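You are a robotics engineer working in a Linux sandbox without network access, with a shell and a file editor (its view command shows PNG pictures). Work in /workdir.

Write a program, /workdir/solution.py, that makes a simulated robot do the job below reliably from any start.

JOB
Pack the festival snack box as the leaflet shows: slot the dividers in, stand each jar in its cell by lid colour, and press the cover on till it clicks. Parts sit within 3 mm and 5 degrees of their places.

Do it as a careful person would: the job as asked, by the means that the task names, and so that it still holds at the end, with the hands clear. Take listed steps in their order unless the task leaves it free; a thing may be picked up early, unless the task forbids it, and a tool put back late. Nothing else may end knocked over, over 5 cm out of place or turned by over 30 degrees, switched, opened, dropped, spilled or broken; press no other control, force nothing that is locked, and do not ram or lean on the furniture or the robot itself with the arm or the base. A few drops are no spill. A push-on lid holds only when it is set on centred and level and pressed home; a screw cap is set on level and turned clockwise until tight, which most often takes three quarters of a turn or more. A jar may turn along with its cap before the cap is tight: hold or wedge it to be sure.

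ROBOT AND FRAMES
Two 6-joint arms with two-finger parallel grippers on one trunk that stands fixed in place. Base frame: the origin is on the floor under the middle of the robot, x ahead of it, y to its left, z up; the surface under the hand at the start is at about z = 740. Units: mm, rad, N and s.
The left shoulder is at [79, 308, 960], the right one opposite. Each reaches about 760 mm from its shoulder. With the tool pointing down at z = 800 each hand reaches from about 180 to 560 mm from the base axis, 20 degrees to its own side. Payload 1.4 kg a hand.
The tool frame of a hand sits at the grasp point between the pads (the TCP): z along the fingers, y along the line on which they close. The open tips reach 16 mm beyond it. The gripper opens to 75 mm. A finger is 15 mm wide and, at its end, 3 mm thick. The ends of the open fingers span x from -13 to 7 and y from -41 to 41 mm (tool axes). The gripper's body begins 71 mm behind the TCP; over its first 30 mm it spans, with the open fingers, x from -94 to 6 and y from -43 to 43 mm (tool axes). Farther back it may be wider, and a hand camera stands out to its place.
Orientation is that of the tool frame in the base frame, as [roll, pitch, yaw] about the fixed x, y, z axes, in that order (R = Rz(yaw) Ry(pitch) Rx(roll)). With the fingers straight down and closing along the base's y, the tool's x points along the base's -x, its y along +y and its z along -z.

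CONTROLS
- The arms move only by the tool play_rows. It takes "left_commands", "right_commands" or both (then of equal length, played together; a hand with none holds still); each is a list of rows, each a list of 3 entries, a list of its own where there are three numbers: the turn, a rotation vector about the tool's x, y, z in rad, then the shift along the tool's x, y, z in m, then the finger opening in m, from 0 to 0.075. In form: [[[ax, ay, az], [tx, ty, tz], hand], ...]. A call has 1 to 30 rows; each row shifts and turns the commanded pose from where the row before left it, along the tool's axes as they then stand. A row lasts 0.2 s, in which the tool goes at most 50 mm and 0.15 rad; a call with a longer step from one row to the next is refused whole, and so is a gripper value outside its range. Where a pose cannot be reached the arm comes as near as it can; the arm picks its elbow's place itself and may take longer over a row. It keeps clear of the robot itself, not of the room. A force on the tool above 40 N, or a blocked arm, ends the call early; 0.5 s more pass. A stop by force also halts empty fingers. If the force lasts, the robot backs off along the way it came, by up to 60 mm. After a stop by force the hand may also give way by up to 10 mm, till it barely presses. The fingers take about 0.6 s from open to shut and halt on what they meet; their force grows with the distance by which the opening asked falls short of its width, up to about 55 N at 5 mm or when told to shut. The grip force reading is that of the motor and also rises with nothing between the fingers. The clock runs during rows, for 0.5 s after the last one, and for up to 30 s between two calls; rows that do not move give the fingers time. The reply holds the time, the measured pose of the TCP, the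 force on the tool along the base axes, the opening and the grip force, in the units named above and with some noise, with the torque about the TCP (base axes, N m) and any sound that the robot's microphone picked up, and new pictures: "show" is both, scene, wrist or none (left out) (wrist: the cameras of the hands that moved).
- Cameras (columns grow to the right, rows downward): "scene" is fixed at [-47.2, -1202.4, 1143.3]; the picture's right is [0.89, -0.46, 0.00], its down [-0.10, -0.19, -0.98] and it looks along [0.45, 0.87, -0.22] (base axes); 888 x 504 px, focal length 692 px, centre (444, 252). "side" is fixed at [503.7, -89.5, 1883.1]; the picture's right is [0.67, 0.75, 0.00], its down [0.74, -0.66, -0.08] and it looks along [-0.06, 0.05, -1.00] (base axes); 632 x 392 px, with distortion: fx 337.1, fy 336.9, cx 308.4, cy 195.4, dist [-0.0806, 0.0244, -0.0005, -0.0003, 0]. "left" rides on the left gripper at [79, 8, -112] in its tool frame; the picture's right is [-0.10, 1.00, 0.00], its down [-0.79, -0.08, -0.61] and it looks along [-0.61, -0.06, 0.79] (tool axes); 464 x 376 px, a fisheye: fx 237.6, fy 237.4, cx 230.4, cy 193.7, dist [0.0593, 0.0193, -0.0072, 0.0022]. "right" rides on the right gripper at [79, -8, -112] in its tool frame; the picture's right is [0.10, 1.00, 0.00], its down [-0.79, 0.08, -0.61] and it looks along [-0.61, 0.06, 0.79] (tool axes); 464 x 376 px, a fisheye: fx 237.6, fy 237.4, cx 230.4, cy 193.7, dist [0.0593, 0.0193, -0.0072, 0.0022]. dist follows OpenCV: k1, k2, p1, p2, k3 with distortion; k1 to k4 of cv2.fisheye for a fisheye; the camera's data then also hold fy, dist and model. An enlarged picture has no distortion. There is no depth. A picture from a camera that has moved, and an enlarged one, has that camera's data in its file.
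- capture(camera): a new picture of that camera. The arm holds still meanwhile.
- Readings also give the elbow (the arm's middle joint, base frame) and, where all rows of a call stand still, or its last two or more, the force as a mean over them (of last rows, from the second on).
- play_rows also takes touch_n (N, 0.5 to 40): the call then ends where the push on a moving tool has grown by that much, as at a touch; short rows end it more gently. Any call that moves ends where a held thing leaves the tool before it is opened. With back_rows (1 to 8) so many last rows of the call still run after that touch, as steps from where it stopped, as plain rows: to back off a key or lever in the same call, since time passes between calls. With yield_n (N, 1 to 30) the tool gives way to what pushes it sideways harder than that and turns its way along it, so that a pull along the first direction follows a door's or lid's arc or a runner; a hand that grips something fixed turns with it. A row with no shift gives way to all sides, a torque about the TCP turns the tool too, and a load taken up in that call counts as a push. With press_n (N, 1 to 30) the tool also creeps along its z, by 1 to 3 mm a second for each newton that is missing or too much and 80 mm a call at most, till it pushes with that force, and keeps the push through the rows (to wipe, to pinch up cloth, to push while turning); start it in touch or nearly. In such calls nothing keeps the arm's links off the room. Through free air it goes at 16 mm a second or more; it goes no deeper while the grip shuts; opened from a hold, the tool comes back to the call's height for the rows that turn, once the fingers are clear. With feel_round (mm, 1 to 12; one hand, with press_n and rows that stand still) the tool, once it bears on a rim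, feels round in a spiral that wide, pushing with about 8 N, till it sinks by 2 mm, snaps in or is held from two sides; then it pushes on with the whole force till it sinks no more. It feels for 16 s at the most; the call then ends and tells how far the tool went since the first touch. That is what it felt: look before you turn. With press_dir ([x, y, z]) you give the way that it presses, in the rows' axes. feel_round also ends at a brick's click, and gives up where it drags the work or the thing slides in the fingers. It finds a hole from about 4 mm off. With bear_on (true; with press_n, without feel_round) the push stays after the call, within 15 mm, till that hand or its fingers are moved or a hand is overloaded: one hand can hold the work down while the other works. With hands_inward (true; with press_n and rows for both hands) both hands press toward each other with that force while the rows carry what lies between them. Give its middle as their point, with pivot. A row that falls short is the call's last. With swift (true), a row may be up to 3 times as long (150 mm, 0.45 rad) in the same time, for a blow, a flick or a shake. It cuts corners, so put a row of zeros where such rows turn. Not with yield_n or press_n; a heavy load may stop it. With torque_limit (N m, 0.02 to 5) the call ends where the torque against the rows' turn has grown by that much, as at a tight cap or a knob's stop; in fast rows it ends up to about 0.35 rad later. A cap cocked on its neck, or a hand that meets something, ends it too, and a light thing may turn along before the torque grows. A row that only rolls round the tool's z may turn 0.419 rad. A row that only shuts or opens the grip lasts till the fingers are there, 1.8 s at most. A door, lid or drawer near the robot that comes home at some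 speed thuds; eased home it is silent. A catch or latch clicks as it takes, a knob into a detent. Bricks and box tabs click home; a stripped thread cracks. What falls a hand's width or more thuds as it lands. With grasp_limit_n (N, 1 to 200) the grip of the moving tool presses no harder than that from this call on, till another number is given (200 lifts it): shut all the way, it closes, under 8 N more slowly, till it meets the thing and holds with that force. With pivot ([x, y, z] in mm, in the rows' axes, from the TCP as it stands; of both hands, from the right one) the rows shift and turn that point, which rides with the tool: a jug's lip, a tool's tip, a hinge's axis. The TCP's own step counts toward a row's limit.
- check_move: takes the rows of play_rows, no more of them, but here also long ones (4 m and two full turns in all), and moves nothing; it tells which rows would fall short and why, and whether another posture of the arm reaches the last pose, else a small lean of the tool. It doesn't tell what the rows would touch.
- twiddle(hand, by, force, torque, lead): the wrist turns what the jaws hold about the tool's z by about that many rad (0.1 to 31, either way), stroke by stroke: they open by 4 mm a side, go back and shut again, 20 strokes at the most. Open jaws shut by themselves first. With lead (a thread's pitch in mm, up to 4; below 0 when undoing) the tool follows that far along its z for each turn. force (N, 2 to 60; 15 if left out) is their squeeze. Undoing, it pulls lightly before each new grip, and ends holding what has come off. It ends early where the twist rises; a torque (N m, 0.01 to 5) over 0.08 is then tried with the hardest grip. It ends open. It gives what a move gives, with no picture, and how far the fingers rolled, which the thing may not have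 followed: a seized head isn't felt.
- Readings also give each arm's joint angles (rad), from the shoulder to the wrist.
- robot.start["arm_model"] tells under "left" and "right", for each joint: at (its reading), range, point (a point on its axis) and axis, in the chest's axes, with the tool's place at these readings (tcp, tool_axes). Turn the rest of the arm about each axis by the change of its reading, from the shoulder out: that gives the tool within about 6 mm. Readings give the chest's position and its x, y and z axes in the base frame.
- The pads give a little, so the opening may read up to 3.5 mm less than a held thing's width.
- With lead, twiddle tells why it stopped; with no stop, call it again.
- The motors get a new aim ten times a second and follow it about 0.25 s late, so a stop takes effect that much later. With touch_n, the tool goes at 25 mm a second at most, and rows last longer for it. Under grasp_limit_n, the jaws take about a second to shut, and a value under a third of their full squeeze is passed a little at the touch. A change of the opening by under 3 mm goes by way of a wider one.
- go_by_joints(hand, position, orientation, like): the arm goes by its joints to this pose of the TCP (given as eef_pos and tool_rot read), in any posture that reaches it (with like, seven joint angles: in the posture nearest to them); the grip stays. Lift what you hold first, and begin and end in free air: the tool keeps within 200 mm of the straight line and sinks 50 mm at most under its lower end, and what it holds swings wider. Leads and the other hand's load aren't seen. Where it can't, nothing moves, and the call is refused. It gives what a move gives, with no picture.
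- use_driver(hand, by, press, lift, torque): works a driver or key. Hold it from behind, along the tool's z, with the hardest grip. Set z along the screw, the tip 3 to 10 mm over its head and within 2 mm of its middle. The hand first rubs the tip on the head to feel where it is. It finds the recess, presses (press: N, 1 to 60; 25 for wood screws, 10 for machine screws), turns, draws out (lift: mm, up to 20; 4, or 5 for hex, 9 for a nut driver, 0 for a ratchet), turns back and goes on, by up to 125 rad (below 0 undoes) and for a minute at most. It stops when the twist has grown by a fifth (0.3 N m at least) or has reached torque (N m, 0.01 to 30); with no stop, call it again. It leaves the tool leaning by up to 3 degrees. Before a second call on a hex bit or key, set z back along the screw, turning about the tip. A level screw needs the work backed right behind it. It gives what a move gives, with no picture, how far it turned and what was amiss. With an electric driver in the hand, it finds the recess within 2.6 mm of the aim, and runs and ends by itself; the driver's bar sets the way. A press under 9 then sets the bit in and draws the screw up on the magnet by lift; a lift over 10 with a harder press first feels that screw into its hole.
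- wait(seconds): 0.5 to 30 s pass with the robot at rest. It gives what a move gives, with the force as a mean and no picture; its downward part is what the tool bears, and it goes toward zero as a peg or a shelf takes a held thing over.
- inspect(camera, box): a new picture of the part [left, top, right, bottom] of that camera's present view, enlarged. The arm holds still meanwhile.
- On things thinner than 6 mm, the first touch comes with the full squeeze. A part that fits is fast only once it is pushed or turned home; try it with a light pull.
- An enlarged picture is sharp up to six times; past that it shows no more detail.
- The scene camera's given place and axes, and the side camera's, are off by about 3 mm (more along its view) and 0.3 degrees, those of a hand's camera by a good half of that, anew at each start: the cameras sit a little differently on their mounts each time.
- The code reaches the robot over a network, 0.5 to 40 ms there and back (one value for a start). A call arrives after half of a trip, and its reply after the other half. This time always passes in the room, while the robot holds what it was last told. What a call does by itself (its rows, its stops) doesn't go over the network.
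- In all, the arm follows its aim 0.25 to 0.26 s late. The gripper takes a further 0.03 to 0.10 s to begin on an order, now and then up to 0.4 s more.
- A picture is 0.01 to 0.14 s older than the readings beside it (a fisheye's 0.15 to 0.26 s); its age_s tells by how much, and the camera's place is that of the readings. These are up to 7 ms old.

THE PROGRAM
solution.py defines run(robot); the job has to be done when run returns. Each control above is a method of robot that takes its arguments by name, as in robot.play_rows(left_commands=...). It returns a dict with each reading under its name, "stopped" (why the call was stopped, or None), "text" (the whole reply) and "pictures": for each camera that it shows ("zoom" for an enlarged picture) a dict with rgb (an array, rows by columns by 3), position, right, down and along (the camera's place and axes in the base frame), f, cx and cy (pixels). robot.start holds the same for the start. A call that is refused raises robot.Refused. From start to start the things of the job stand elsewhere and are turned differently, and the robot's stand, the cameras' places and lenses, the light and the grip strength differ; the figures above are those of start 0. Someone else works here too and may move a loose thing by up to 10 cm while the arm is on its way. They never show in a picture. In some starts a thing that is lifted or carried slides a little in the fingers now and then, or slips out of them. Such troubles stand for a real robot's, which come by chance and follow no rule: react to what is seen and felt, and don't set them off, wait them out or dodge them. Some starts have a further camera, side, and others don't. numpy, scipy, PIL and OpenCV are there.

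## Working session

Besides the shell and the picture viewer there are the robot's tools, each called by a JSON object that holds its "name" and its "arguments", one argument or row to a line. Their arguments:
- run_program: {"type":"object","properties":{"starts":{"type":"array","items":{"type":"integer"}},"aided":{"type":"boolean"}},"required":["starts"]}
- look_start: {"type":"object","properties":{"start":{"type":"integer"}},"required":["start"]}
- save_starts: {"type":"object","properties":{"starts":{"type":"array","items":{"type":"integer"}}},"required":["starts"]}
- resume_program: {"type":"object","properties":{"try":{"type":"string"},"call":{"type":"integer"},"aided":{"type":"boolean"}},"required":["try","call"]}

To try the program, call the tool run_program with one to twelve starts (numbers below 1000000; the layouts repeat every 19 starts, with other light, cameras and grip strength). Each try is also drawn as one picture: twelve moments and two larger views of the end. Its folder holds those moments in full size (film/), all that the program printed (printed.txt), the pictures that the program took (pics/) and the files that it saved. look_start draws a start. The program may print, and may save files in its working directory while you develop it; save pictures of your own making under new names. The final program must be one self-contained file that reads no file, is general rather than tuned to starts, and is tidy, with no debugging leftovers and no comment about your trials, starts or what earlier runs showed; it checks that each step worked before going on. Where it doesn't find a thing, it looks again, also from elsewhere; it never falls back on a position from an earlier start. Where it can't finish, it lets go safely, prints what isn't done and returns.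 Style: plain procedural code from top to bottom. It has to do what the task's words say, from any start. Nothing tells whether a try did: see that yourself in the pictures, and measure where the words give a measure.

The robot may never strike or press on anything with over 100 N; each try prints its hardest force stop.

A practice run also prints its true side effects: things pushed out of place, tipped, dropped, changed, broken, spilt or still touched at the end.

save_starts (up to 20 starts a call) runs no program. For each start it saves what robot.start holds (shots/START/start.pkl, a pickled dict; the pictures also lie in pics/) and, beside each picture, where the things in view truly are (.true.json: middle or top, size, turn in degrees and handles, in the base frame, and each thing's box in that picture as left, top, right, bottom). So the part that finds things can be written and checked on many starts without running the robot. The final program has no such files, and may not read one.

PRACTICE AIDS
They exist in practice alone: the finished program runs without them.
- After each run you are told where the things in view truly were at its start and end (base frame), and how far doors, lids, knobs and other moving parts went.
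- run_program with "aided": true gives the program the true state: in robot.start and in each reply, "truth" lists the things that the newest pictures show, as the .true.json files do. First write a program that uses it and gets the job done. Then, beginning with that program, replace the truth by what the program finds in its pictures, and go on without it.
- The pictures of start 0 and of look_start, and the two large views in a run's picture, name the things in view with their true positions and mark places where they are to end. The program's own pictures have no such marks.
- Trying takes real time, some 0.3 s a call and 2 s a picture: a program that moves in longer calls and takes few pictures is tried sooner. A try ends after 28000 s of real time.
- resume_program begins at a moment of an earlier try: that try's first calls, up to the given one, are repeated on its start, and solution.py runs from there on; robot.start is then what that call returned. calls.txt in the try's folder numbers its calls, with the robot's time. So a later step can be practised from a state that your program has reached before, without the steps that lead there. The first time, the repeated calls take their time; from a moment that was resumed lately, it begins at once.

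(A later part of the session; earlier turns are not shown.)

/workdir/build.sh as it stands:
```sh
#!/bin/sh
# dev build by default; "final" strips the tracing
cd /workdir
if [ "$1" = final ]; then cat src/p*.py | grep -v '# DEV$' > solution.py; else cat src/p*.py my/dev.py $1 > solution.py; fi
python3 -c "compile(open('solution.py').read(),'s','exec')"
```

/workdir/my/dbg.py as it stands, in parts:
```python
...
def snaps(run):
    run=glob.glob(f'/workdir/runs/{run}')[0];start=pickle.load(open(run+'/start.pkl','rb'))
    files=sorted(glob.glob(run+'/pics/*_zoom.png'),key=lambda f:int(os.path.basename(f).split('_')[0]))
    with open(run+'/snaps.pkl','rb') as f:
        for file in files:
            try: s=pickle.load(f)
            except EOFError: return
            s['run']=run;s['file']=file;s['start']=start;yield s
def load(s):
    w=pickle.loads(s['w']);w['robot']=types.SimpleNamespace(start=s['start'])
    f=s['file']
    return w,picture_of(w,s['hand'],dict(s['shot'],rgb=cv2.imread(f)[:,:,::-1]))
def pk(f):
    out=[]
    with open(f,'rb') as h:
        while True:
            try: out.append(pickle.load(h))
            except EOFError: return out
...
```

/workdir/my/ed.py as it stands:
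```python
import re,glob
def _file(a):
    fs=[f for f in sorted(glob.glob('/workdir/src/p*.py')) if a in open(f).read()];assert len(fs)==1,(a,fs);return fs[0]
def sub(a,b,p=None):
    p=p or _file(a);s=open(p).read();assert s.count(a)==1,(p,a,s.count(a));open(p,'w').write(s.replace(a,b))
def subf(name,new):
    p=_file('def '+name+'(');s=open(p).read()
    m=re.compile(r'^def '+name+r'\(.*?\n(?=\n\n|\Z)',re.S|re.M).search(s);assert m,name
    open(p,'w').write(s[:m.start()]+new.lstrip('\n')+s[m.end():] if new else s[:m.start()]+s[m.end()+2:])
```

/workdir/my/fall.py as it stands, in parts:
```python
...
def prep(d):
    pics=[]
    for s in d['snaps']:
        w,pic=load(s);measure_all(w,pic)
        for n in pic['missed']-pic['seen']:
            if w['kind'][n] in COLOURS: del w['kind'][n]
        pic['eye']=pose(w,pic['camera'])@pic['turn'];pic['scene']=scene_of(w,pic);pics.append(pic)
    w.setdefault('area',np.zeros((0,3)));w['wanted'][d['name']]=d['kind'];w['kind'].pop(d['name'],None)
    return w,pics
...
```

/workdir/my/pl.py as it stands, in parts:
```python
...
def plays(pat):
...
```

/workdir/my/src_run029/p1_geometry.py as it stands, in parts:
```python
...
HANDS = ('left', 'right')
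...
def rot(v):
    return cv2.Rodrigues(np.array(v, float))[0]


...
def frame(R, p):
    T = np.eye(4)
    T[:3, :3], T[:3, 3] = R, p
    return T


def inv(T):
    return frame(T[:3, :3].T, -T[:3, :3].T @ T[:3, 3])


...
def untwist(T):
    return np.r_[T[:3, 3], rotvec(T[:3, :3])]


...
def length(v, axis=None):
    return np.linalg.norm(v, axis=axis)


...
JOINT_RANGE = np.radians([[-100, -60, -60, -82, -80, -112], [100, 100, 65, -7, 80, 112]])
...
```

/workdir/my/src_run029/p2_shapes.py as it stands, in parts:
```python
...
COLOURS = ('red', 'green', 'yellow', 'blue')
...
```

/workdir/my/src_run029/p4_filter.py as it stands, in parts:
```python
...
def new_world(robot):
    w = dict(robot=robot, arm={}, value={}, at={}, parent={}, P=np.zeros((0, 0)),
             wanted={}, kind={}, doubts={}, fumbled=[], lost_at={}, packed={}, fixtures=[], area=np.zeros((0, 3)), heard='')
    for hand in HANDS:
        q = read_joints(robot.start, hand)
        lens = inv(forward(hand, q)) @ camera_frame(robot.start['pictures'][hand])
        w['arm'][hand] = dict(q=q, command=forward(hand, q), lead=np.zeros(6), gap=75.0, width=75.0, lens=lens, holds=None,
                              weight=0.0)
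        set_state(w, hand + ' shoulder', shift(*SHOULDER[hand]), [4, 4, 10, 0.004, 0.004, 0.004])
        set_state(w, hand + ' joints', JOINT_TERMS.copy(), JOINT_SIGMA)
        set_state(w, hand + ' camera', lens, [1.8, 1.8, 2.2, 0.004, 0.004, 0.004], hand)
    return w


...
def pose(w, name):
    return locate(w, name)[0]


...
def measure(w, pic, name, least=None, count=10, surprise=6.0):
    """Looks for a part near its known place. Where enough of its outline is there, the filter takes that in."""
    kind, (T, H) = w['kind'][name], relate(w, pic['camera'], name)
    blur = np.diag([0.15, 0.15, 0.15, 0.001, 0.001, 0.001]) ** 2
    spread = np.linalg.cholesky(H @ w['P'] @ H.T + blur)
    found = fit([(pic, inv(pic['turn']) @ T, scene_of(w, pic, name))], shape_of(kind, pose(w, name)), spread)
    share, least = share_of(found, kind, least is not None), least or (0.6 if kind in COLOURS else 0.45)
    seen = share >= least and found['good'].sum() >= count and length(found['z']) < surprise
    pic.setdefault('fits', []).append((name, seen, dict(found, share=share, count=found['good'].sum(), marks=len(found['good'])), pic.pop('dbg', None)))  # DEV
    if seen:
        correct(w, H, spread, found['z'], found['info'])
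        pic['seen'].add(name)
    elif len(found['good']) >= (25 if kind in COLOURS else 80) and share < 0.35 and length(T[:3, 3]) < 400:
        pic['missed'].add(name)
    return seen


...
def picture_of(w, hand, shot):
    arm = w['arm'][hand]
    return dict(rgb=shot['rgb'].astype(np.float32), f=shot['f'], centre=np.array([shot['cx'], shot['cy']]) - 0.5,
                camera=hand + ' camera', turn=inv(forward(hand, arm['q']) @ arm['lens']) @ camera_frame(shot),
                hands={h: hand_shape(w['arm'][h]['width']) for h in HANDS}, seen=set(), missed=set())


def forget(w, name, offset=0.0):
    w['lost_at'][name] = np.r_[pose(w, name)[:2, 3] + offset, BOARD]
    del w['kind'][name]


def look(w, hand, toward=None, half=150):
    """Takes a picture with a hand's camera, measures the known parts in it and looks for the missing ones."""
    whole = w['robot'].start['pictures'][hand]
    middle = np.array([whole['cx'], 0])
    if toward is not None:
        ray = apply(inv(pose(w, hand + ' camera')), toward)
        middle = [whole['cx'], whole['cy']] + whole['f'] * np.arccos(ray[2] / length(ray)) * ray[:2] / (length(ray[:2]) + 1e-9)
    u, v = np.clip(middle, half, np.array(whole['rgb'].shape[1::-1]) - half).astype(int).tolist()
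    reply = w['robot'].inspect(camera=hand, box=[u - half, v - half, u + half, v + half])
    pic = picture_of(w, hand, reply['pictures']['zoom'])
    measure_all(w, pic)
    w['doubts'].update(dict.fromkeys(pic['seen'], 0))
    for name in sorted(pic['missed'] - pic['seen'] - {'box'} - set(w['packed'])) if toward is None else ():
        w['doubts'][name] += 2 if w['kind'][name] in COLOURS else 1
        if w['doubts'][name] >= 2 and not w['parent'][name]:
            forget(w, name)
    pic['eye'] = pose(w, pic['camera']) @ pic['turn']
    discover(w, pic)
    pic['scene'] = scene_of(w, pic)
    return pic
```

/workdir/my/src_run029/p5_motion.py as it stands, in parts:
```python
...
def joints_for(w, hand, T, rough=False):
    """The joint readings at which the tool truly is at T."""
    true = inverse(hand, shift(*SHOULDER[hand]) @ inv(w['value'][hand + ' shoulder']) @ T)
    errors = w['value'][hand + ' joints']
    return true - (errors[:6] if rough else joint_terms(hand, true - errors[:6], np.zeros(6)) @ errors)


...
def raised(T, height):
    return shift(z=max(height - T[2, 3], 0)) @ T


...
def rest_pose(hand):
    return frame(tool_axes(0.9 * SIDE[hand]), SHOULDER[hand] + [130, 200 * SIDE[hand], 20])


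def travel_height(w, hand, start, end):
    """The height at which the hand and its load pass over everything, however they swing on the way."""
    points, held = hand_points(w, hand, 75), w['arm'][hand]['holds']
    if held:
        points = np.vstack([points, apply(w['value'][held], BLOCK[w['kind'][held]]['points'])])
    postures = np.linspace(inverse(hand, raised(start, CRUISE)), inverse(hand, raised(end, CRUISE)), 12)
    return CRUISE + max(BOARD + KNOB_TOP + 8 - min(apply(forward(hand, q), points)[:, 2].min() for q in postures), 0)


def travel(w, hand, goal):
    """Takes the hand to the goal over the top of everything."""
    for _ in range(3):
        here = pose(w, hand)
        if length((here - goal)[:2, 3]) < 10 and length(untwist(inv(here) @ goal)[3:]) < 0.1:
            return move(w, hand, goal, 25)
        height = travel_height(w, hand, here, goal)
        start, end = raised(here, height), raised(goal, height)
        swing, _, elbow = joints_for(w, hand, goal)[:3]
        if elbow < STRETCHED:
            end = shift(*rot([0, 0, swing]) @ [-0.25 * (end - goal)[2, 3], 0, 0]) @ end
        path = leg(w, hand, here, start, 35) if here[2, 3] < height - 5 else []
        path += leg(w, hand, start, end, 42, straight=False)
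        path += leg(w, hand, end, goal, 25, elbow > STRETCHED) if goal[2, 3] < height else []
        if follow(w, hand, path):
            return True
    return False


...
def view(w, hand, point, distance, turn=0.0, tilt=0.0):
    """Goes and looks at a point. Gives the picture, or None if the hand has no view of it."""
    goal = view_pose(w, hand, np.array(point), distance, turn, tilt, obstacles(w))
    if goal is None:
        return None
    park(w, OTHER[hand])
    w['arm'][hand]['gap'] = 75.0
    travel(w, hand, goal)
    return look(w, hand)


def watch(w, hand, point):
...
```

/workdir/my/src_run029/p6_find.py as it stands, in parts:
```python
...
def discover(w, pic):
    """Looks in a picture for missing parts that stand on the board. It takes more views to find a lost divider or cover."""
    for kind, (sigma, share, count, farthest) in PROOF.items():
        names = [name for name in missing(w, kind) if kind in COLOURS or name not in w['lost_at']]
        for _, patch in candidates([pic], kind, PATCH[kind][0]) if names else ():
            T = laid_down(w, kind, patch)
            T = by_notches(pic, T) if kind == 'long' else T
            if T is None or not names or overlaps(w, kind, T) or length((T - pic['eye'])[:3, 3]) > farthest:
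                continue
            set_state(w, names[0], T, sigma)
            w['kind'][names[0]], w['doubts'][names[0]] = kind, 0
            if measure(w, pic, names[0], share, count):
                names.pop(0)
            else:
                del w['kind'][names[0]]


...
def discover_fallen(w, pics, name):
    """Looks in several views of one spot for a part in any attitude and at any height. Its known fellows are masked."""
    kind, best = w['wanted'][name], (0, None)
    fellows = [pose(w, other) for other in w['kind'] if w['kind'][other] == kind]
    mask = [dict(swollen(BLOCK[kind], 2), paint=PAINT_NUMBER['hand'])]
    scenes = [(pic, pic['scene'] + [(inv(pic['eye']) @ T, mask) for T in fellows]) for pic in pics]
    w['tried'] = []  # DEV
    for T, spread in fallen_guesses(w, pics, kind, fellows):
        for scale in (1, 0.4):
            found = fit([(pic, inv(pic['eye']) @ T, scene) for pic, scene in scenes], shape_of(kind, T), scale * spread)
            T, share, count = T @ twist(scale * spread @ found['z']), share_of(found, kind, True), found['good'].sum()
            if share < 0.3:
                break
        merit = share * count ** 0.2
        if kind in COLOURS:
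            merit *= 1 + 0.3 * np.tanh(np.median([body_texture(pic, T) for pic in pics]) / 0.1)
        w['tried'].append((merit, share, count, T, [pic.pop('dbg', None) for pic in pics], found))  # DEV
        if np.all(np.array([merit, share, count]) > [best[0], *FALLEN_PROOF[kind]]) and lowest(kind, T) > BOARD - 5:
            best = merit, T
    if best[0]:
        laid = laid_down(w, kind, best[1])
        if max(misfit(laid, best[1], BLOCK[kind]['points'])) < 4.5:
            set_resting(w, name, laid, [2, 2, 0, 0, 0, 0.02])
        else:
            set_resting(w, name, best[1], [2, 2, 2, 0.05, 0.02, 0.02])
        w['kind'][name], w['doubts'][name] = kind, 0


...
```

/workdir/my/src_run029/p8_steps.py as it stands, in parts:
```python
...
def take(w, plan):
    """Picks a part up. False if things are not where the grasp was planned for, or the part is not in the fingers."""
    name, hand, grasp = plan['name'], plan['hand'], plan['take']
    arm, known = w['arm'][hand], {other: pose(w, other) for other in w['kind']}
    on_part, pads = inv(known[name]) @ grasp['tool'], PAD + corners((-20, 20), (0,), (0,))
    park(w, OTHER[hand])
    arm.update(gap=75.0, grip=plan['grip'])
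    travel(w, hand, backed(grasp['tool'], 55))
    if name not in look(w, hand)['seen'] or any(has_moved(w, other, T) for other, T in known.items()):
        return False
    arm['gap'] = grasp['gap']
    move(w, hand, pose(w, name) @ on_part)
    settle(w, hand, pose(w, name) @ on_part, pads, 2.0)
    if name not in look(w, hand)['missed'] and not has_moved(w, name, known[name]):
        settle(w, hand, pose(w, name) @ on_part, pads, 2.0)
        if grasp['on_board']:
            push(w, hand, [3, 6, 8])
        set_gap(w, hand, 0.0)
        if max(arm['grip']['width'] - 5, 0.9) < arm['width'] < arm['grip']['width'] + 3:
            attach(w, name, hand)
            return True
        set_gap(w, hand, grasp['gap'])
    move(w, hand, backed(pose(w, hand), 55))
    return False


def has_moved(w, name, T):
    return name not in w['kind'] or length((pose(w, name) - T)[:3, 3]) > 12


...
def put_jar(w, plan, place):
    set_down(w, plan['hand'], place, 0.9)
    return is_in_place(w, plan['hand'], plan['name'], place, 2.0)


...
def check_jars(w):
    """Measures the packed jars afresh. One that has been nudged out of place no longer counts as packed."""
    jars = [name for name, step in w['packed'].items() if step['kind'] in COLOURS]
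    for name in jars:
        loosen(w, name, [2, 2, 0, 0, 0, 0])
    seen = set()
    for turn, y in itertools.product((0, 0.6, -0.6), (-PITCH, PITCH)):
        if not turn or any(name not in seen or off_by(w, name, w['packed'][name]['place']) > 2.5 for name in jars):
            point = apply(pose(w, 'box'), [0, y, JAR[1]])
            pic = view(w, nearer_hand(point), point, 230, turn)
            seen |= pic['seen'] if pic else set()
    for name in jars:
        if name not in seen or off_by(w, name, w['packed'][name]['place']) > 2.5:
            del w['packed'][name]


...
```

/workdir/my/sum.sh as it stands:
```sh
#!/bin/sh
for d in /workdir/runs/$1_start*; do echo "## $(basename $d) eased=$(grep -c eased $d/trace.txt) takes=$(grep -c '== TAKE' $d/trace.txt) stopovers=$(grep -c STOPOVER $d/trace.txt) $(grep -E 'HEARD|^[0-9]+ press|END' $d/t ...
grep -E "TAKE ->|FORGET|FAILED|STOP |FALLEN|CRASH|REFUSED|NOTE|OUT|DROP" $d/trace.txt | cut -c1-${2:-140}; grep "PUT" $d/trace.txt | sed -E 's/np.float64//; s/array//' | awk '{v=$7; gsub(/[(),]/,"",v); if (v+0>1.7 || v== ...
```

View /workdir/runs/029_start39/film.png

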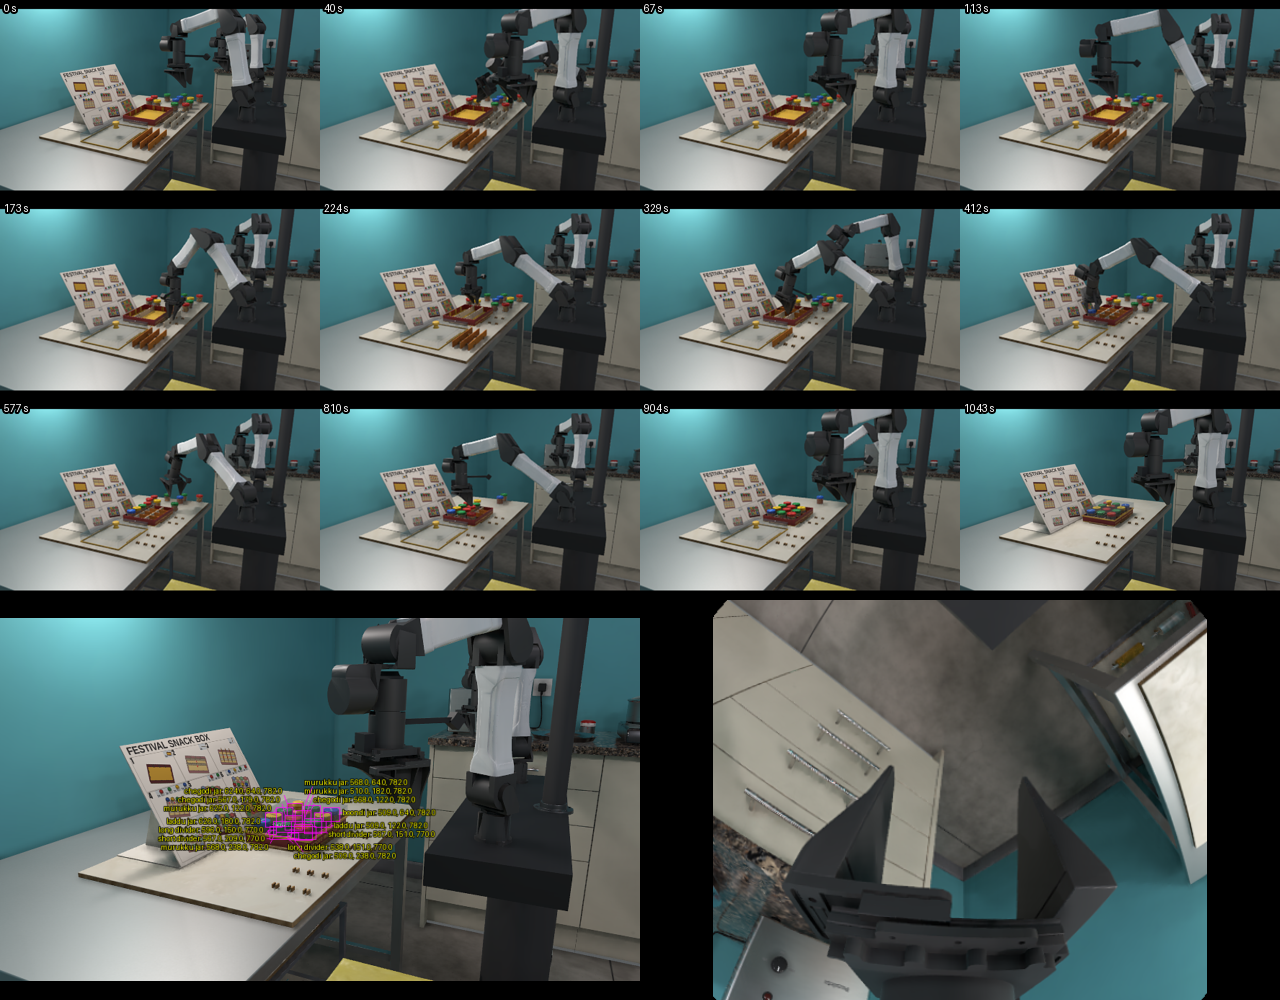

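```bash
cd /workdir && ls runs/029_start39; grep CHECK runs/029_start*/trace.txt | cut -c1-420 | sed -E "s/,\)//g; s/['(]//g"; echo; grep -E "^(26[89]|27[0-9]|28[0-9]|29[0-9]|30[0-3]) " runs/029_start41/trace.txt | grep -v discover | cut -c1-170
```

```text
calls.txt
film
film.png
pics
plays.pkl
printed.txt
snaps.pkl
solution.py
start.pkl
trace.txt
runs/029_start38/trace.txt:380 CHECK {long 1: 0.3, long 0: 0.4, short 2: 0.4, short 3: 0.3, short 4: 0.1, blue 5: 0.9, yellow 15: 1.3, green 12: 0.8, red 11: 1.5, green 9: 0.8, red 13: 0.8, red 10: 1.8, green 14: 0.4, red 8: 1.0, green 7: 0.9, yellow 6: 0.8, blue 16: 2.0}
runs/029_start39/trace.txt:371 CHECK {long 1: 0.4, long 0: 0.3, short 4: 0.2, short 3: 0.4, short 2: 0.2, blue 16: 1.3, yellow 6: 0.6, green 7: 0.9, red 8: 1.6, green 14: 0.4, red 11: 0.8, red 13: 1.4, green 12: 1.1, red 10: 0.2, green 9: 1.8, yellow 15: 0.3, blue 5: 0.6}
runs/029_start41/trace.txt:398 CHECK {long 0: 0.2, long 1: 0.2, short 2: 0.3, short 4: 0.3, short 3: 0.4, blue 5: 2.0, yellow 15: 1.3, green 12: 1.5, red 11: 1.1, green 14: 0.6, red 8: 0.8, red 10: 1.1, green 9: 1.7, red 13: 1.8, green 7: 0.7, yellow 6: 1.0, blue 16: 1.5}
runs/029_start42/trace.txt:349 CHECK {long 0: 0.3, long 1: 0.0, short 2: 0.5, short 3: 0.4, short 4: 0.5, blue 16: 0.8, yellow 6: 0.2, green 14: 0.6, red 8: 0.9, green 7: 0.2, red 10: 0.7, red 11: 2.4, green 9: 1.5, red 13: 1.2, green 12: 1.6, yellow 15: 0.1, blue 5: 0.7}
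runs/029_start49/trace.txt:337 CHECK {long 0: 0.3, long 1: 0.3, short 2: 0.1, short 4: 0.2, short 3: 0.5, blue 16: 0.7, yellow 15: 0.7, green 14: 1.2, red 11: 0.4, green 7: 0.5, red 8: 1.4, red 10: 1.0, green 9: 0.1, red 13: 0.8, green 12: 1.4, yellow 6: 0.6, blue 5: 0.9}
runs/029_start56/trace.txt:363 CHECK {long 0: 0.5, long 1: 0.1, short 4: 0.3, short 3: 0.5, short 2: 0.5, blue 16: 0.8, yellow 6: 1.1, green 12: 0.9, red 8: 0.1, green 7: 1.1, red 10: 1.4, red 13: 1.9, green 14: 0.4, red 11: 1.0, green 9: 1.2, yellow 15: 1.4, blue 5: 0.6}

268 move r 20 [ 341. -244.  860.] err [ 0.1 -0.4 -0.1] [-0.3 -0.3  0. ] F [0. 0. 2.] w 74.9
269 look r box:0.75/44 green7:0.94/36 green14!:0.90/10 | at [-120.2 -241.5   26. ] tilt[0. 0.]
270 move r 8 [ 341. -244.  804.] err [-0.1  0.3 -0.3] [ 0.  -0.3 -0.1] F [-0.  1.  1.] w 53.1
271 look r box:0.88/34 green7:0.97/30 | at [-120.2 -241.6   26. ] tilt[0. 0.]
272 gap 0.0 41.9 54.8 moved [-0.  -0.7 -0.1]
273 STOP stopped in row 9 (right hand): the held thing left the tool; the commanded pose is now the measured one
275 FORGET green 7 [ 340.1 -244.2  752. ]
276 move r 3 [ 327. -240.  916.] err [-0.7  0.9 -0.9] [-0.  -0.   0.2] F [2. 1. 0.] w 74.9
277 look r box:0.90/93 green7!:0.11/36
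278 move r 11 [ 297. -287.  906.] err [ 0.6  0.4 -0.6] [ 0.2  0.  -0.2] F [2. 0. 1.] w 74.9
279 look r box:0.84/81 green7!:0.16/37/z3
280 move r 19 [ 291. -209.  906.] err [-0.4 -0.5  1.1] [ 0.1 -0.1  0. ] F [-2. -2.  0.] w 74.9
281 look r box:0.60/86 green7!:0.35/31 green7!:0.33/24/z5
281 FALLEN green 7 [-113.3 -258.6   27.5][95.8 14.3 12.8] [(0.92, 73, [-113.0, -259.0, 27.0]), (0.88, 71, [-113.0, -259.0, 27.0])] 4
281 == TAKE green 9 right [ 415. -430.  804.] cost 0.2 lean 0 0 tilt 0 heading -15 t 697.5
282 move r 17 [ 415. -430.  860.] err [ 0.1 -0.1 -0.3] [ 0.1 -0.6 -0.1] F [ 0. -0.  1.] w 74.9
283 look r green9:0.97/36 green7:0.85/39/z4 | at [ -44.6 -427.2   26. ] tilt[0. 0.]
284 move r 8 [ 415. -430.  804.] err [ 2.2 -0.3 -0.7] [-0.  -0.4  0.1] F [0. 0. 0.] w 53.1
286 settle r True 2 [2.3 0.8] [0.6 0.5]
287 look r green9:0.97/31 green7!:0.64/14 | at [ -44.6 -427.2   26. ] tilt[0. 0.]
288 gap 0.0 42.2 54.8 moved [-0.1 -1.3  0. ]
289 move r 26 [462. -90. 853.] err [-1.5  2.7 -3.2] [ 0.4 -0.1  0.1] F [ 2.  2. -1.] w 41.9
290 look r box:0.77/230 green9:0.85/13 red11!:0.69/13 | at [ -1.9 -84.5  71.4] tilt[-0.7 -0.2] off[-2.2  2.6 41.4] pad[-0.   0.1 44.4]
291 move r 10 [462. -90. 812.] err [1.9 0.7 0.8] [ 0.4 -0.2  0.1] F [-0. -1.  0.] w 41.9
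292 look r box:0.73/209 green9:0.94/17 green12!:0.39/38 | at [  2.2 -85.8  34.3] tilt[-0.2  0.4] off[2.3 1.4 4.3] pad[-0.   0.1 44.5]
297 settle r False 5 [2.7 1. ] [1.1 2.6]
298 look r box:0.73/203 green9:1.00/16 green12!:0.47/34 | at [  1.1 -86.8  31. ] tilt[-0.2  0.1] off[1.  0.3 1. ] pad[ 0.   0.1 44.6]
299 gap 53 53.1 0.1 moved [-0.3 -0.2 -0. ]
300 move r 8 [462. -90. 864.] err [-0.3 -1.   1.6] [ 0.2 -0.3 -0. ] F [-0. -1. -2.] w 53.1
301 look r box:0.76/246 green9:0.83/29 | at [  1.2 -86.3  30. ] tilt[0. 0.] off[1.2 0.7 0. ]
301 PUT green 9 True off (np.float64(1.4), array([1.2, 0.7, 0. ]))
301 ==== PACK red [-58.  87.] box [462.2  -3.1] -0.35
301 == TAKE red 13 right [ 573. -270.  804.] cost 1.2 lean 0 0 tilt 17 heading 0 t 753.8
302 move r 21 [ 573. -270.  859.] err [-1.5 -2.5 -6.7] [-0.4  0.4 -0.1] F [0. 1. 1.] w 74.9
303 look r red13:0.97/37 | at [ 115.2 -266.5   26. ] tilt[0. 0.]
```

```bash
cd /workdir && awk '$1>=314 && $1<=380' runs/029_start41/trace.txt | grep -v discover | cut -c1-200 | head -75
```

```text
316 settle r False 5 [1.5 1. ] [1.9 0.9]
317 look r box:0.90/61 red13:0.90/21 green14!:0.57/14 | at [-58.2  88.6  33. ] tilt[0.1 0.3] off[-0.1  1.7  3. ] pad[-0.1  0.5 44.9]
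320 settle r True 3 [1.7 0.6] [0.3 0.9]
321 look r box:0.85/61 red13:0.95/20 green14!:0.60/15 | at [-58.7  87.8  32.7] tilt[0.  0.2] off[-0.7  0.9  2.7] pad[-0.   0.6 44.9]
322 gap 53 53.1 0.0 moved [-0.7  0.4  0. ]
323 move r 8 [402.  84. 866.] err [ 0.6 -0.8  1.9] [ 0.1  0.  -0.1] F [ 0.  0. -1.] w 53.1
324 look r box:0.71/97 red13:0.94/34 green12!:0.82/11 | at [-58.4  88.5  30. ] tilt[0. 0.] off[-0.4  1.5  0. ]
324 PUT red 13 True off (np.float64(1.5), array([-0.4,  1.5,  0. ]))
324 ==== PACK green [-58.  29.] box [462.2  -3.1] -0.35
324 == TAKE green 7 right [ 362. -313.  783.] cost 4.8 lean 0 0 tilt -45 heading -76 t 810.8
326 move r 39 [ 362. -313.  838.] err [-1.9 -2.1  0.6] [-0.2  0.1  0.2] F [0. 0. 0.] w 74.9
327 look r box:0.84/102 green7:0.72/39 | at [-104.3 -286.2   24. ] tilt[-0.1 57.3]
328 move r 8 [ 362. -312.  782.] err [-3.8  0.7  1.1] [0.2 1.  0.3] F [-2.  0.  1.] w 53.1
329 settle r True 1 [4.2 1.3] [0.9 0.5]
330 look r box:0.95/41 green7!:0.53/34 | at [-104.2 -286.2   24. ] tilt[-0.1 57.3]
331 gap 0.0 42.2 54.6 moved [-0.   0.6  0.3]
332 NOTE right hand out of reach, approached as far as the arm can: row 21 (row 21: joint 4 at its end (1 is at the shoulder); short by 10.0 mm and 0.035 rad)
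334 move r 36 [401.  30. 851.] err [  23.3 -165.7   27.3] [ 14.6  35.4 -14.9] F [2. 0. 0.] w 42.2
335 NOTE right hand out of reach, approached as far as the arm can: row 3 (row 3: joint 4 at its end (1 is at the shoulder); short by 6.0 mm and 0.0 rad)
337 move r 19 [401.  30. 851.] err [  29.1 -162.8   37.6] [ 15.7  33.6 -14.3] F [ 1. -0. -0.] w 42.2
338 move r 19 [401.  30. 851.] err [-0.6  1.3 -1.2] [ 0.3  0.3 -0.1] F [ 0. -1.  0.] w 42.2
339 look r box:0.80/174 green7:0.95/22 | at [-57.3  31.4  70.9] tilt[ 1.  -0.3] off[ 1.   2.6 40.9] pad[ 0.  -0.9 46.6]
340 move r 5 [401.  30. 851.] err [-0.7 -1.3 -0.8] [-0.4  0.9  0.1] F [-2. -2. -1.] w 42.2
340 settle r True 1 [2.9 4.5] [1.7 3.3]
341 look r box:0.81/180 green7:0.95/22 | at [-59.   28.8  71.8] tilt[-0.1 -0.1] off[-1.  -0.3 41.8] pad[-0.1 -0.9 46.6]
342 move r 10 [401.  30. 812.] err [-0.9  0.6 -0.7] [ 0.3 -0.2  0. ] F [-0.  1.  1.] w 42.2
343 look r box:0.82/164 green7:0.95/20 yellow15!:0.57/14 | at [-58.4  29.1  32.4] tilt[ 0.5 -0.1] off[-0.2  0.3  2.4] pad[-0.2 -0.7 46.6]
344 gap 53 53.1 0.1 moved [ 1.1 -1.8 -1.1]
345 move r 8 [402.  28. 865.] err [ 0.2 -0.   1.3] [ 0.1 -0.2  0.1] F [-1.  0. -2.] w 53.1
346 look r box:0.78/196 green7:0.95/38 | at [-57.7  29.5  30. ] tilt[0. 0.] off[0.3 0.5 0. ]
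346 PUT green 7 True off (np.float64(0.6), array([0.3, 0.5, 0. ]))
346 ==== PACK yellow [-58. -29.] box [462.2  -3.1] -0.35
346 == TAKE yellow 6 right [ 287. -316.  804.] cost 0.1 lean 0 0 tilt 0 heading 0 t 855.7
347 move r 25 [ 287. -316.  860.] err [-0.7 -0.3 -1. ] [-0.  -0.5 -0. ] F [0. 1. 1.] w 74.9
348 look r box:0.48/29 yellow6:1.00/38 | at [-173.1 -314.5   26. ] tilt[0. 0.]
349 move r 8 [ 287. -316.  804.] err [-0.1 -0.7  0.1] [ 0.1 -0.5 -0.1] F [-0. -1.  1.] w 53.1
350 look r box:0.75/28 yellow6:1.00/32 | at [-173.1 -314.5   26. ] tilt[0. 0.]
351 gap 0.0 42.2 55.5 moved [-0.1 -0.1 -0. ]
352 move r 24 [404. -32. 854.] err [-1.5  0.  -3.5] [ 0.3  0.2 -0.2] F [-0. -0. -1.] w 41.9
353 look r box:0.62/194 yellow6:0.86/21 red10!:0.58/12 blue5!:0.43/23 | at [-59.5 -29.4  70.9] tilt[-0.1 -0.6] off[-1.7 -0.6 40.9] pad[-0.1  0.1 45. ]
354 move r 5 [404. -32. 854.] err [-0.4  0.7 -0.8] [ 0.5 -0.3  0.1] F [ 2.  1. -2.] w 41.9
354 settle r True 1 [1.8 4.3] [0.8 1.3]
355 look r box:0.67/194 yellow6:0.75/20 red10!:0.69/13 short4!:0.90/10 blue5!:0.52/25 | at [-58.4 -28.5  73.9] tilt[ 0. -0.] off[-0.4  0.5 43.9] pad[-0.1  0.  44.8]
356 move r 10 [404. -32. 812.] err [1.3 1.2 1.3] [ 0.3 -0.4 -0. ] F [0. 0. 0.] w 41.9
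357 look r box:0.63/160 yellow6:0.88/17 long0!:0.60/15 green12!:0.70/10 | at [-56.9 -27.6  34.8] tilt[-0.1  0.2] off[1.2 1.5 4.8] pad[-0.  -0.  44.8]
358 settle r True 1 [1.9 1.4] [0.8 1.5]
359 look r box:0.62/162 yellow6:0.94/18 green12!:0.90/10 short3!:0.82/11 | at [-57.3 -28.3  35.1] tilt[-0.2 -0.1] off[0.6 0.8 5.1] pad[ 0.  -0.  44.7]
360 gap 53 53.1 0.0 moved [ 0.1 -0.2  0. ]
361 move r 8 [405. -31. 869.] err [-1.5 -1.3 -1.2] [-0.3  0.4 -0.1] F [ 1.  0. -2.] w 53.1
362 look r box:0.64/198 yellow6:0.75/32 red10!:0.59/22 green12!:0.60/10 blue5!:0.50/38 | at [-56.7 -27.4  30. ] tilt[0. 0.] off[1.3 1.6 0. ]
363 move r 15 [402. -19. 884.] err [ 0.6  0.7 -1.8] [-0.2 -0.2  0.1] F [3. 2. 1.] w 74.9
364 look r box:0.66/238 yellow6:0.68/34 green9!:0.59/32 | at [-56.6 -27.3  30. ] tilt[0. 0.] off[1.4 1.7 0. ]
365 move r 22 [415. -22. 884.] err [ 1.2  0.5 -3. ] [-0.  -0.   0.1] F [4. 4. 0.] w 74.9
366 look r box:0.74/199 yellow6:0.74/31 red10!:0.56/27 red8!:0.52/23 | at [-56.5 -27.4  30. ] tilt[0. 0.] off[1.5 1.6 0. ]
366 PUT yellow 6 False off (np.float64(2.2), array([1.5, 1.6, 0. ]))
366 == TAKE yellow 6 right [406. -30. 808.] cost 0.4 lean 0 0 tilt 0 heading -30 t 900.1
367 move r 17 [406. -30. 864.] err [ 0.7  0.9 -0. ] [ 0.3 -0.3  0. ] F [0. 0. 1.] w 74.9
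368 look r box:0.69/164 yellow6:0.90/30 | at [-56.5 -27.4  30. ] tilt[0. 0.] off[1.5 1.6 0. ]
369 move r 8 [406. -30. 808.] err [0.5 0.6 0.2] [ 0.3 -0.4 -0.2] F [0. 0. 1.] w 53.1
370 look r box:0.82/89 yellow6:0.93/30 | at [-56.5 -27.4  30. ] tilt[0. 0.] off[1.5 1.6 0. ]
371 gap 0.0 42.2 55.0 moved [-0.6 -0.  -0.2]
373 move r 29 [404. -32. 853.] err [1.1 1.8 0.3] [ 0.5 -0.2 -0.2] F [ 1. -0.  1.] w 41.9
374 look r box:0.61/197 yellow6:0.89/19 red10!:0.47/15 blue5!:0.50/24 | at [-56.7 -27.6  74.7] tilt[ 0. -0.] off[ 1.3  1.4 44.7] pad[-0.1 -0.1 44.6]
375 move r 10 [404. -32. 812.] err [0.1 1.4 0.1] [ 0.3 -0.4  0.2] F [-0.  0.  0.] w 41.9
376 look r box:0.61/158 yellow6:0.94/17 long0!:0.64/14 green12!:0.80/10 short3!:0.80/10 | at [-57.3 -27.8  34. ] tilt[ 0.7 -0.4] off[1.  1.2 4. ] pad[-0.2 -0.  44.5]
377 settle r True 1 [1.6 0.8] [0.3 1.4]
378 look r box:0.60/157 yellow6:0.88/17 long0!:0.82/11 short3!:0.80/10 | at [-58.  -28.8  32.5] tilt[ 0.4 -0. ] off[0.2 0.3 2.5] pad[-0.2 -0.  44.4]
379 gap 53 53.1 0.1 moved [-0.   0.1  0.1]
380 move r 8 [404. -32. 866.] err [-0.9 -0.5  0. ] [-0.1 -0.   0.1] F [ 0.  1. -1.] w 53.1
```

```bash
cd /workdir && for s in 38 49 41; do echo $s; grep -oE "^[0-9]+ look . .*cover17[^ ]*" runs/029_start$s/trace.txt | sed -E 's/ look (.).*cover17/\1/' | tr '\n' ' '; echo; done; cat my/show.py; python3 -c "
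import pickle,numpy as np
s=pickle.load(open('runs/029_start38/start.pkl','rb'));m=s['arm_model']['left']
print(m.keys() if isinstance(m,dict) else type(m));print([np.degrees(j['range']).round() for j in m['joints']])"
```

```text
38
61r!:0.38/123 65r!:0.20/112 73r!:0.21/108 79l:0.72/257/z4 87r!:0.36/91 92r!:0.40/86 154r!:0.00/27 176r!:0.32/128 178r!:0.35/127 388l:0.63/292 390l:0.60/291 394l:0.67/276 395r:0.59/478 397l:0.59/273 398r:0.52/472 399l:0.62/271 400r:0.53/473 402l:0.67/219 403r!:0.44/437 407l:0.50/101 408r:0.62/298 410l:0.51/158 411r:0.59/358 417l:0.53/188 418r:0.57/399 424l:0.52/183 425r:0.54/384 428l:0.56/201 429r:0.47/385 433l:0.51/103 434r:0.68/288 442l:0.76/107 443r:0.62/344 
49
30l!:0.00/342 42r!:0.42/115 49r!:0.38/128 86r!:0.43/118 163r!:0.32/129 165r!:0.27/128 345l:0.67/365 349l:0.74/291 353l:0.79/258 354r:0.50/447 355l:0.79/259 356r:0.53/448 359l:0.52/201 360r!:0.39/395 364l:0.53/95 365r:0.62/271 373l:0.66/134 374r:0.51/346 
41
36r!:0.39/94 38r!:0.29/35 49r!:0.15/54 53r!:0.42/40 58r!:0.39/31 81l!:0.10/207 83l!:0.20/146 406l:0.70/384 408l:0.65/306 412l:0.76/267 413r:0.61/454 419l:0.74/272 420r:0.61/458 421l:0.72/258 422r:0.62/454 427l:0.63/228 428r:0.47/368 432l:0.65/92 433r:0.63/297 441l:0.65/153 442r:0.67/353 
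exec(open('/workdir/my/dbg.py').read())
run=sys.argv[1];ns=list(map(int,sys.argv[2].split(',')));sc=float(sys.argv[3]) if len(sys.argv)>3 else 1;ims=[]
for s in snaps(run):
    if s['n'] in ns:
        w,pic=load(s)
        if len(sys.argv)<5: measure_all(w,pic)
        ims.append(draw(pic,str(s['n']),sc))
mont(ims,min(len(ims),int(4.1/sc)))
dict_keys(['at', 'range', 'point', 'axis', 'slides', 'tcp', 'tool_axes'])Traceback (most recent call last):
  File "<string>", line 4, in <module>
    print(m.keys() if isinstance(m,dict) else type(m));print([np.degrees(j['range']).round() for j in m['joints']])
                                                                                                      ~^^^^^^^^^^
KeyError: 'joints'
```

```bash
cd /workdir && awk '$1>=53 && $1<=60' runs/029_start41/trace.txt | cut -c1-200; awk '$1>=159 && $1<=166' runs/029_start56/trace.txt | cut -c1-200;  awk '$1>=278 && $1<=290' runs/029_start56/trace.txt | cut -c1-200; python3 -c "
import pickle,numpy as np
s=pickle.load(open('runs/029_start38/start.pkl','rb'));m=s['arm_model']['left']
print(np.degrees(m['range']).round().tolist())"
```

```text
53 look r box:0.77/90 long1:0.81/107 short2!:0.00/10 short3!:0.20/10 short4!:0.80/10 cover17!:0.42/40 | at [-136.9    0.2   14. ] tilt[0. 0.]
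54 move r 8 [325. -22. 780.] err [-0.7  0.2 -3.2] [-0.  -0.1  0.2] F [ 0. -0.  1.] w 20.5
55 look r box:0.77/74 long1!:0.21/146 | at [-136.9    0.2   14. ] tilt[0. 0.]
56 move r 8 [325. -22. 832.] err [ 0.4 -2.2 -1.2] [-0.4  0.2 -0.3] F [-0. -0. -2.] w 20.5
56 TAKE -> False
56 PUT long 1 False off (np.float64(107.9), array([-107.9,    0.2,   -4. ]))
56 == TAKE long 1 right [325. -22. 780.] cost 0.3 lean 0 0 tilt 0 heading 90 t 161.6
57 move r 3 [325. -22. 836.] err [-0.4  0.3 -1.6] [-0.1  0.1 -0.1] F [ 0.  0. -1.] w 74.6
58 look r box:0.75/84 long1:0.94/93 cover17!:0.39/31 | at [-137.1    0.3   14. ] tilt[0. 0.]
59 move r 8 [325. -22. 780.] err [-1.6  1.2 -1.3] [0.1 0.3 0.1] F [ 0. -0.  1.] w 20.5
60 settle r True 1 [2.  1.4] [0.8 1.3]
160 move l 32 [ 371. -164.  859.] err [-2.1 -0.8 -1.6] [ 0.2  0.3 -0.2] F [ 0. -0.  0.] w 75.0
161 FORGET yellow 6 [ 373.1 -166.9  752. ]
161 discover [('yellow 6', [419.0, -131.0])] rejected [] 0.2
161 look l yellow6!:0.00/36 yellow6:0.97/29 | at [-100. -277.   26.] tilt[0. 0.]
161 TAKE -> False
161 PUT yellow 6 False off (np.float64(344.4), array([-158., -306.,   -4.]))
161 == TAKE yellow 6 left [ 417. -128.  804.] cost 1.3 lean 0 0 tilt 29 heading -60 t 433.4
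162 move l 14 [ 417. -128.  859.] err [2.2 1.6 2.2] [-0.2 -0.   0.3] F [ 1. -1.  1.] w 75.0
163 look l yellow6:1.00/34 | at [ -99.8 -276.9   26. ] tilt[0. 0.]
164 move l 8 [ 418. -128.  804.] err [-0.9 -1.6  1.4] [-0.   0.2 -0.1] F [1. 0. 1.] w 53.1
165 look l red8!:0.60/15 yellow6:1.00/27 | at [ -99.8 -276.8   26. ] tilt[0. 0.]
166 gap 0.0 42.0 53.1 moved [ 0.3 -0.  -0.1]
282 settle r False 5 [2.  3.4] [1.4 2.5]
283 look r box:0.78/65 red11:1.00/23 blue16!:0.55/20 | at [-56.8  88.5  34.8] tilt[ 1.7 -1.9] off[0.5 0.5 4.8] pad[ 6.7 -3.9 46.4]
284 gap 53 53.1 0.1 moved [-0.7  0.7  0.1]
285 move r 8 [468. 221. 868.] err [ 0.4 -0.  -3.5] [-0.2  0.3 -0. ] F [ 0.  0. -2.] w 53.1
286 look r box:0.89/57 red11:0.91/33 cover17!:0.32/327 | at [-58.5  83.8  30. ] tilt[0. 0.] off[-0.5 -3.2  0. ]
287 move r 15 [459. 170. 864.] err [ 0.8 -0.2  1.8] [-0.2 -0.2 -0.4] F [1. 0. 1.] w 75.0
288 look r box:0.65/94 red11:0.89/36 cover17!:0.23/259 | at [-58.5  83.7  30. ] tilt[0. 0.] off[-0.5 -3.3  0. ]
289 move r 25 [407. 216. 862.] err [-0.3 -0.5  0.6] [-0.   0.2  0. ] F [ 0. -0.  1.] w 75.0
290 look r box:0.84/92 red11:0.81/37 | at [-58.5  83.6  30. ] tilt[0. 0.] off[-0.5 -3.4  0. ]
290 PUT red 11 False off (np.float64(3.5), array([-0.5, -3.4,  0. ]))
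290 == TAKE red 11 left [469. 228. 808.] cost 0.2 lean 0 0 tilt 0 heading -16 t 738.4
[[-148.0, 173.0], [-88.0, 118.0], [0.0, 0.0], [2.0, 175.0], [-88.0, 88.0], [2.0, 178.0], [-118.0, 118.0]]
```

```bash
cd /workdir && cat > /tmp/e.py <<'E'
exec(open('/workdir/my/ed.py').read())
sub(" doubts={},","")
sub("""    w['doubts'].update(dict.fromkeys(pic['seen'], 0))
    for name in sorted(pic['missed'] - pic['seen'] - {'box'} - set(w['packed'])) if toward is None else ():
        w['doubts'][name] += 2 if w['kind'][name] in COLOURS else 1
        if w['doubts'][name] >= 2 and not w['parent'][name]:
            forget(w, name)
""","""    for name in sorted(pic['gone'] - set(w['packed'])) if toward is None else ():
        forget(w, name)
""")
sub("""    elif len(found['good']) >= (25 if kind in COLOURS else 80) and share < 0.35 and length(T[:3, 3]) < 400:
        pic['missed'].add(name)""","""    elif kind in COLOURS and not w['parent'][name] and len(found['good']) >= 25 and share < 0.35 and length(T[:3, 3]) < 400:
        pic['gone'].add(name)""")
sub("missed=set()","gone=set()")
sub("w['kind'][names[0]], w['doubts'][names[0]] = kind, 0","w['kind'][names[0]] = kind")
sub("w['kind'][name], w['doubts'][name] = kind, 0","w['kind'][name] = kind")
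sub("""    if name not in look(w, hand)['missed'] and not has_moved(w, name, known[name]):
""","""    look(w, hand)
    if not has_moved(w, name, known[name]):
""")
sub("""def travel_height(""",'''def off_the_stop(w, hand, T):
    """The pose, pitched about its middle as far as the end stop of the wrist asks."""
    for _ in range(4):
        q = joints_for(w, hand, T)
        T = frame(rot(rot([0, 0, q[0]]) @ [0, min(JOINT_RANGE[1, 3] - q[3], 0) / 2, 0]) @ T[:3, :3], T[:3, 3])
    return T


def travel_height(''')
sub("start, end = raised(here, height), raised(goal, height)","start, end = (off_the_stop(w, hand, raised(T, height)) for T in (here, goal))")
sub("plan['name'], place, 2.0)","plan['name'], place, 1.6)")
sub("['place']) > 2.5 for name","['place']) > 2.0 for name")
sub("['place']) > 2.5:","['place']) > 2.0:")
sub("pic['missed']-pic['seen']","pic['gone']",'/workdir/my/fall.py')
E
python3 /tmp/e.py; grep -n "missed\|doubts" src/*; cat > /tmp/t.py <<'E'
exec(open('/workdir/my/dbg.py').read())
s=[s for s in snaps('029_start41') if s['n']==330][0];w,p=load(s)
T=pose(w,'right')
for h in (0,850,900,950):
    U=raised(T,h);V=off_the_stop(w,'right',U);print(h,np.degrees(joints_for(w,'right',U)),np.degrees(joints_for(w,'right',V)),np.degrees(untwist(inv(U)@V)[3:]))
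for hand in HANDS: print(np.degrees(joints_for(w,hand,rest_pose(hand))))
P=pk('runs/029_start41/plays.pkl')
for p in P:
    if 330<p['n']<339 and len(p['aims']): print(p['n'],np.degrees(p['aims'][:,3]).round())
E
python3 /tmp/t.py
```

```text
0 [-24.77  53.18   7.42 -32.2   32.45 -40.79] [-24.77  53.18   7.42 -32.2   32.45 -40.79] [0. 0. 0.]
850 [-24.72  43.23   6.79 -21.6   32.48 -40.84] [-24.72  43.23   6.79 -21.6   32.48 -40.84] [0. 0. 0.]
900 [-24.68  37.47   3.73 -12.77  32.5  -40.88] [-24.68  37.47   3.73 -12.77  32.5  -40.88] [0. 0. 0.]
950 [-24.64  33.21  -1.59  -3.19  32.53 -40.92] [-24.64  30.43   0.8   -6.65  32.53 -40.89] [-2.15 -2.4  -2.12]
[ 56.5    2.3   12.26 -15.1   -0.32  -5.8 ]
[-56.35   1.12  12.58 -17.06  -1.08   5.81]
334 [-30. -28. -25. -21. -17. -13. -10.  -9.  -9.  -9.  -8.  -8.  -7.  -6.  -6.  -5.  -4.  -3.  -2.  -1.  -1.   0.   1.   2.   3.   3.   4.   4.   4.   4.   1.  -2.  -6. -10. -12.
 -13.]
337 [ -3.  -1.   0.  -0.  -1.  -2.  -2.  -2.  -2.  -3.  -3.  -3.  -3.  -3.  -4.  -7. -10. -12. -13.]
338 [ -4.  -3.  -2.  -2.  -2.  -2.  -2.  -2.  -2.  -1.  -1.  -1.  -1.  -1.  -4.  -7. -10. -12. -13.]
```

```bash
cd /workdir && ./build.sh
```

```text
(no output)
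```

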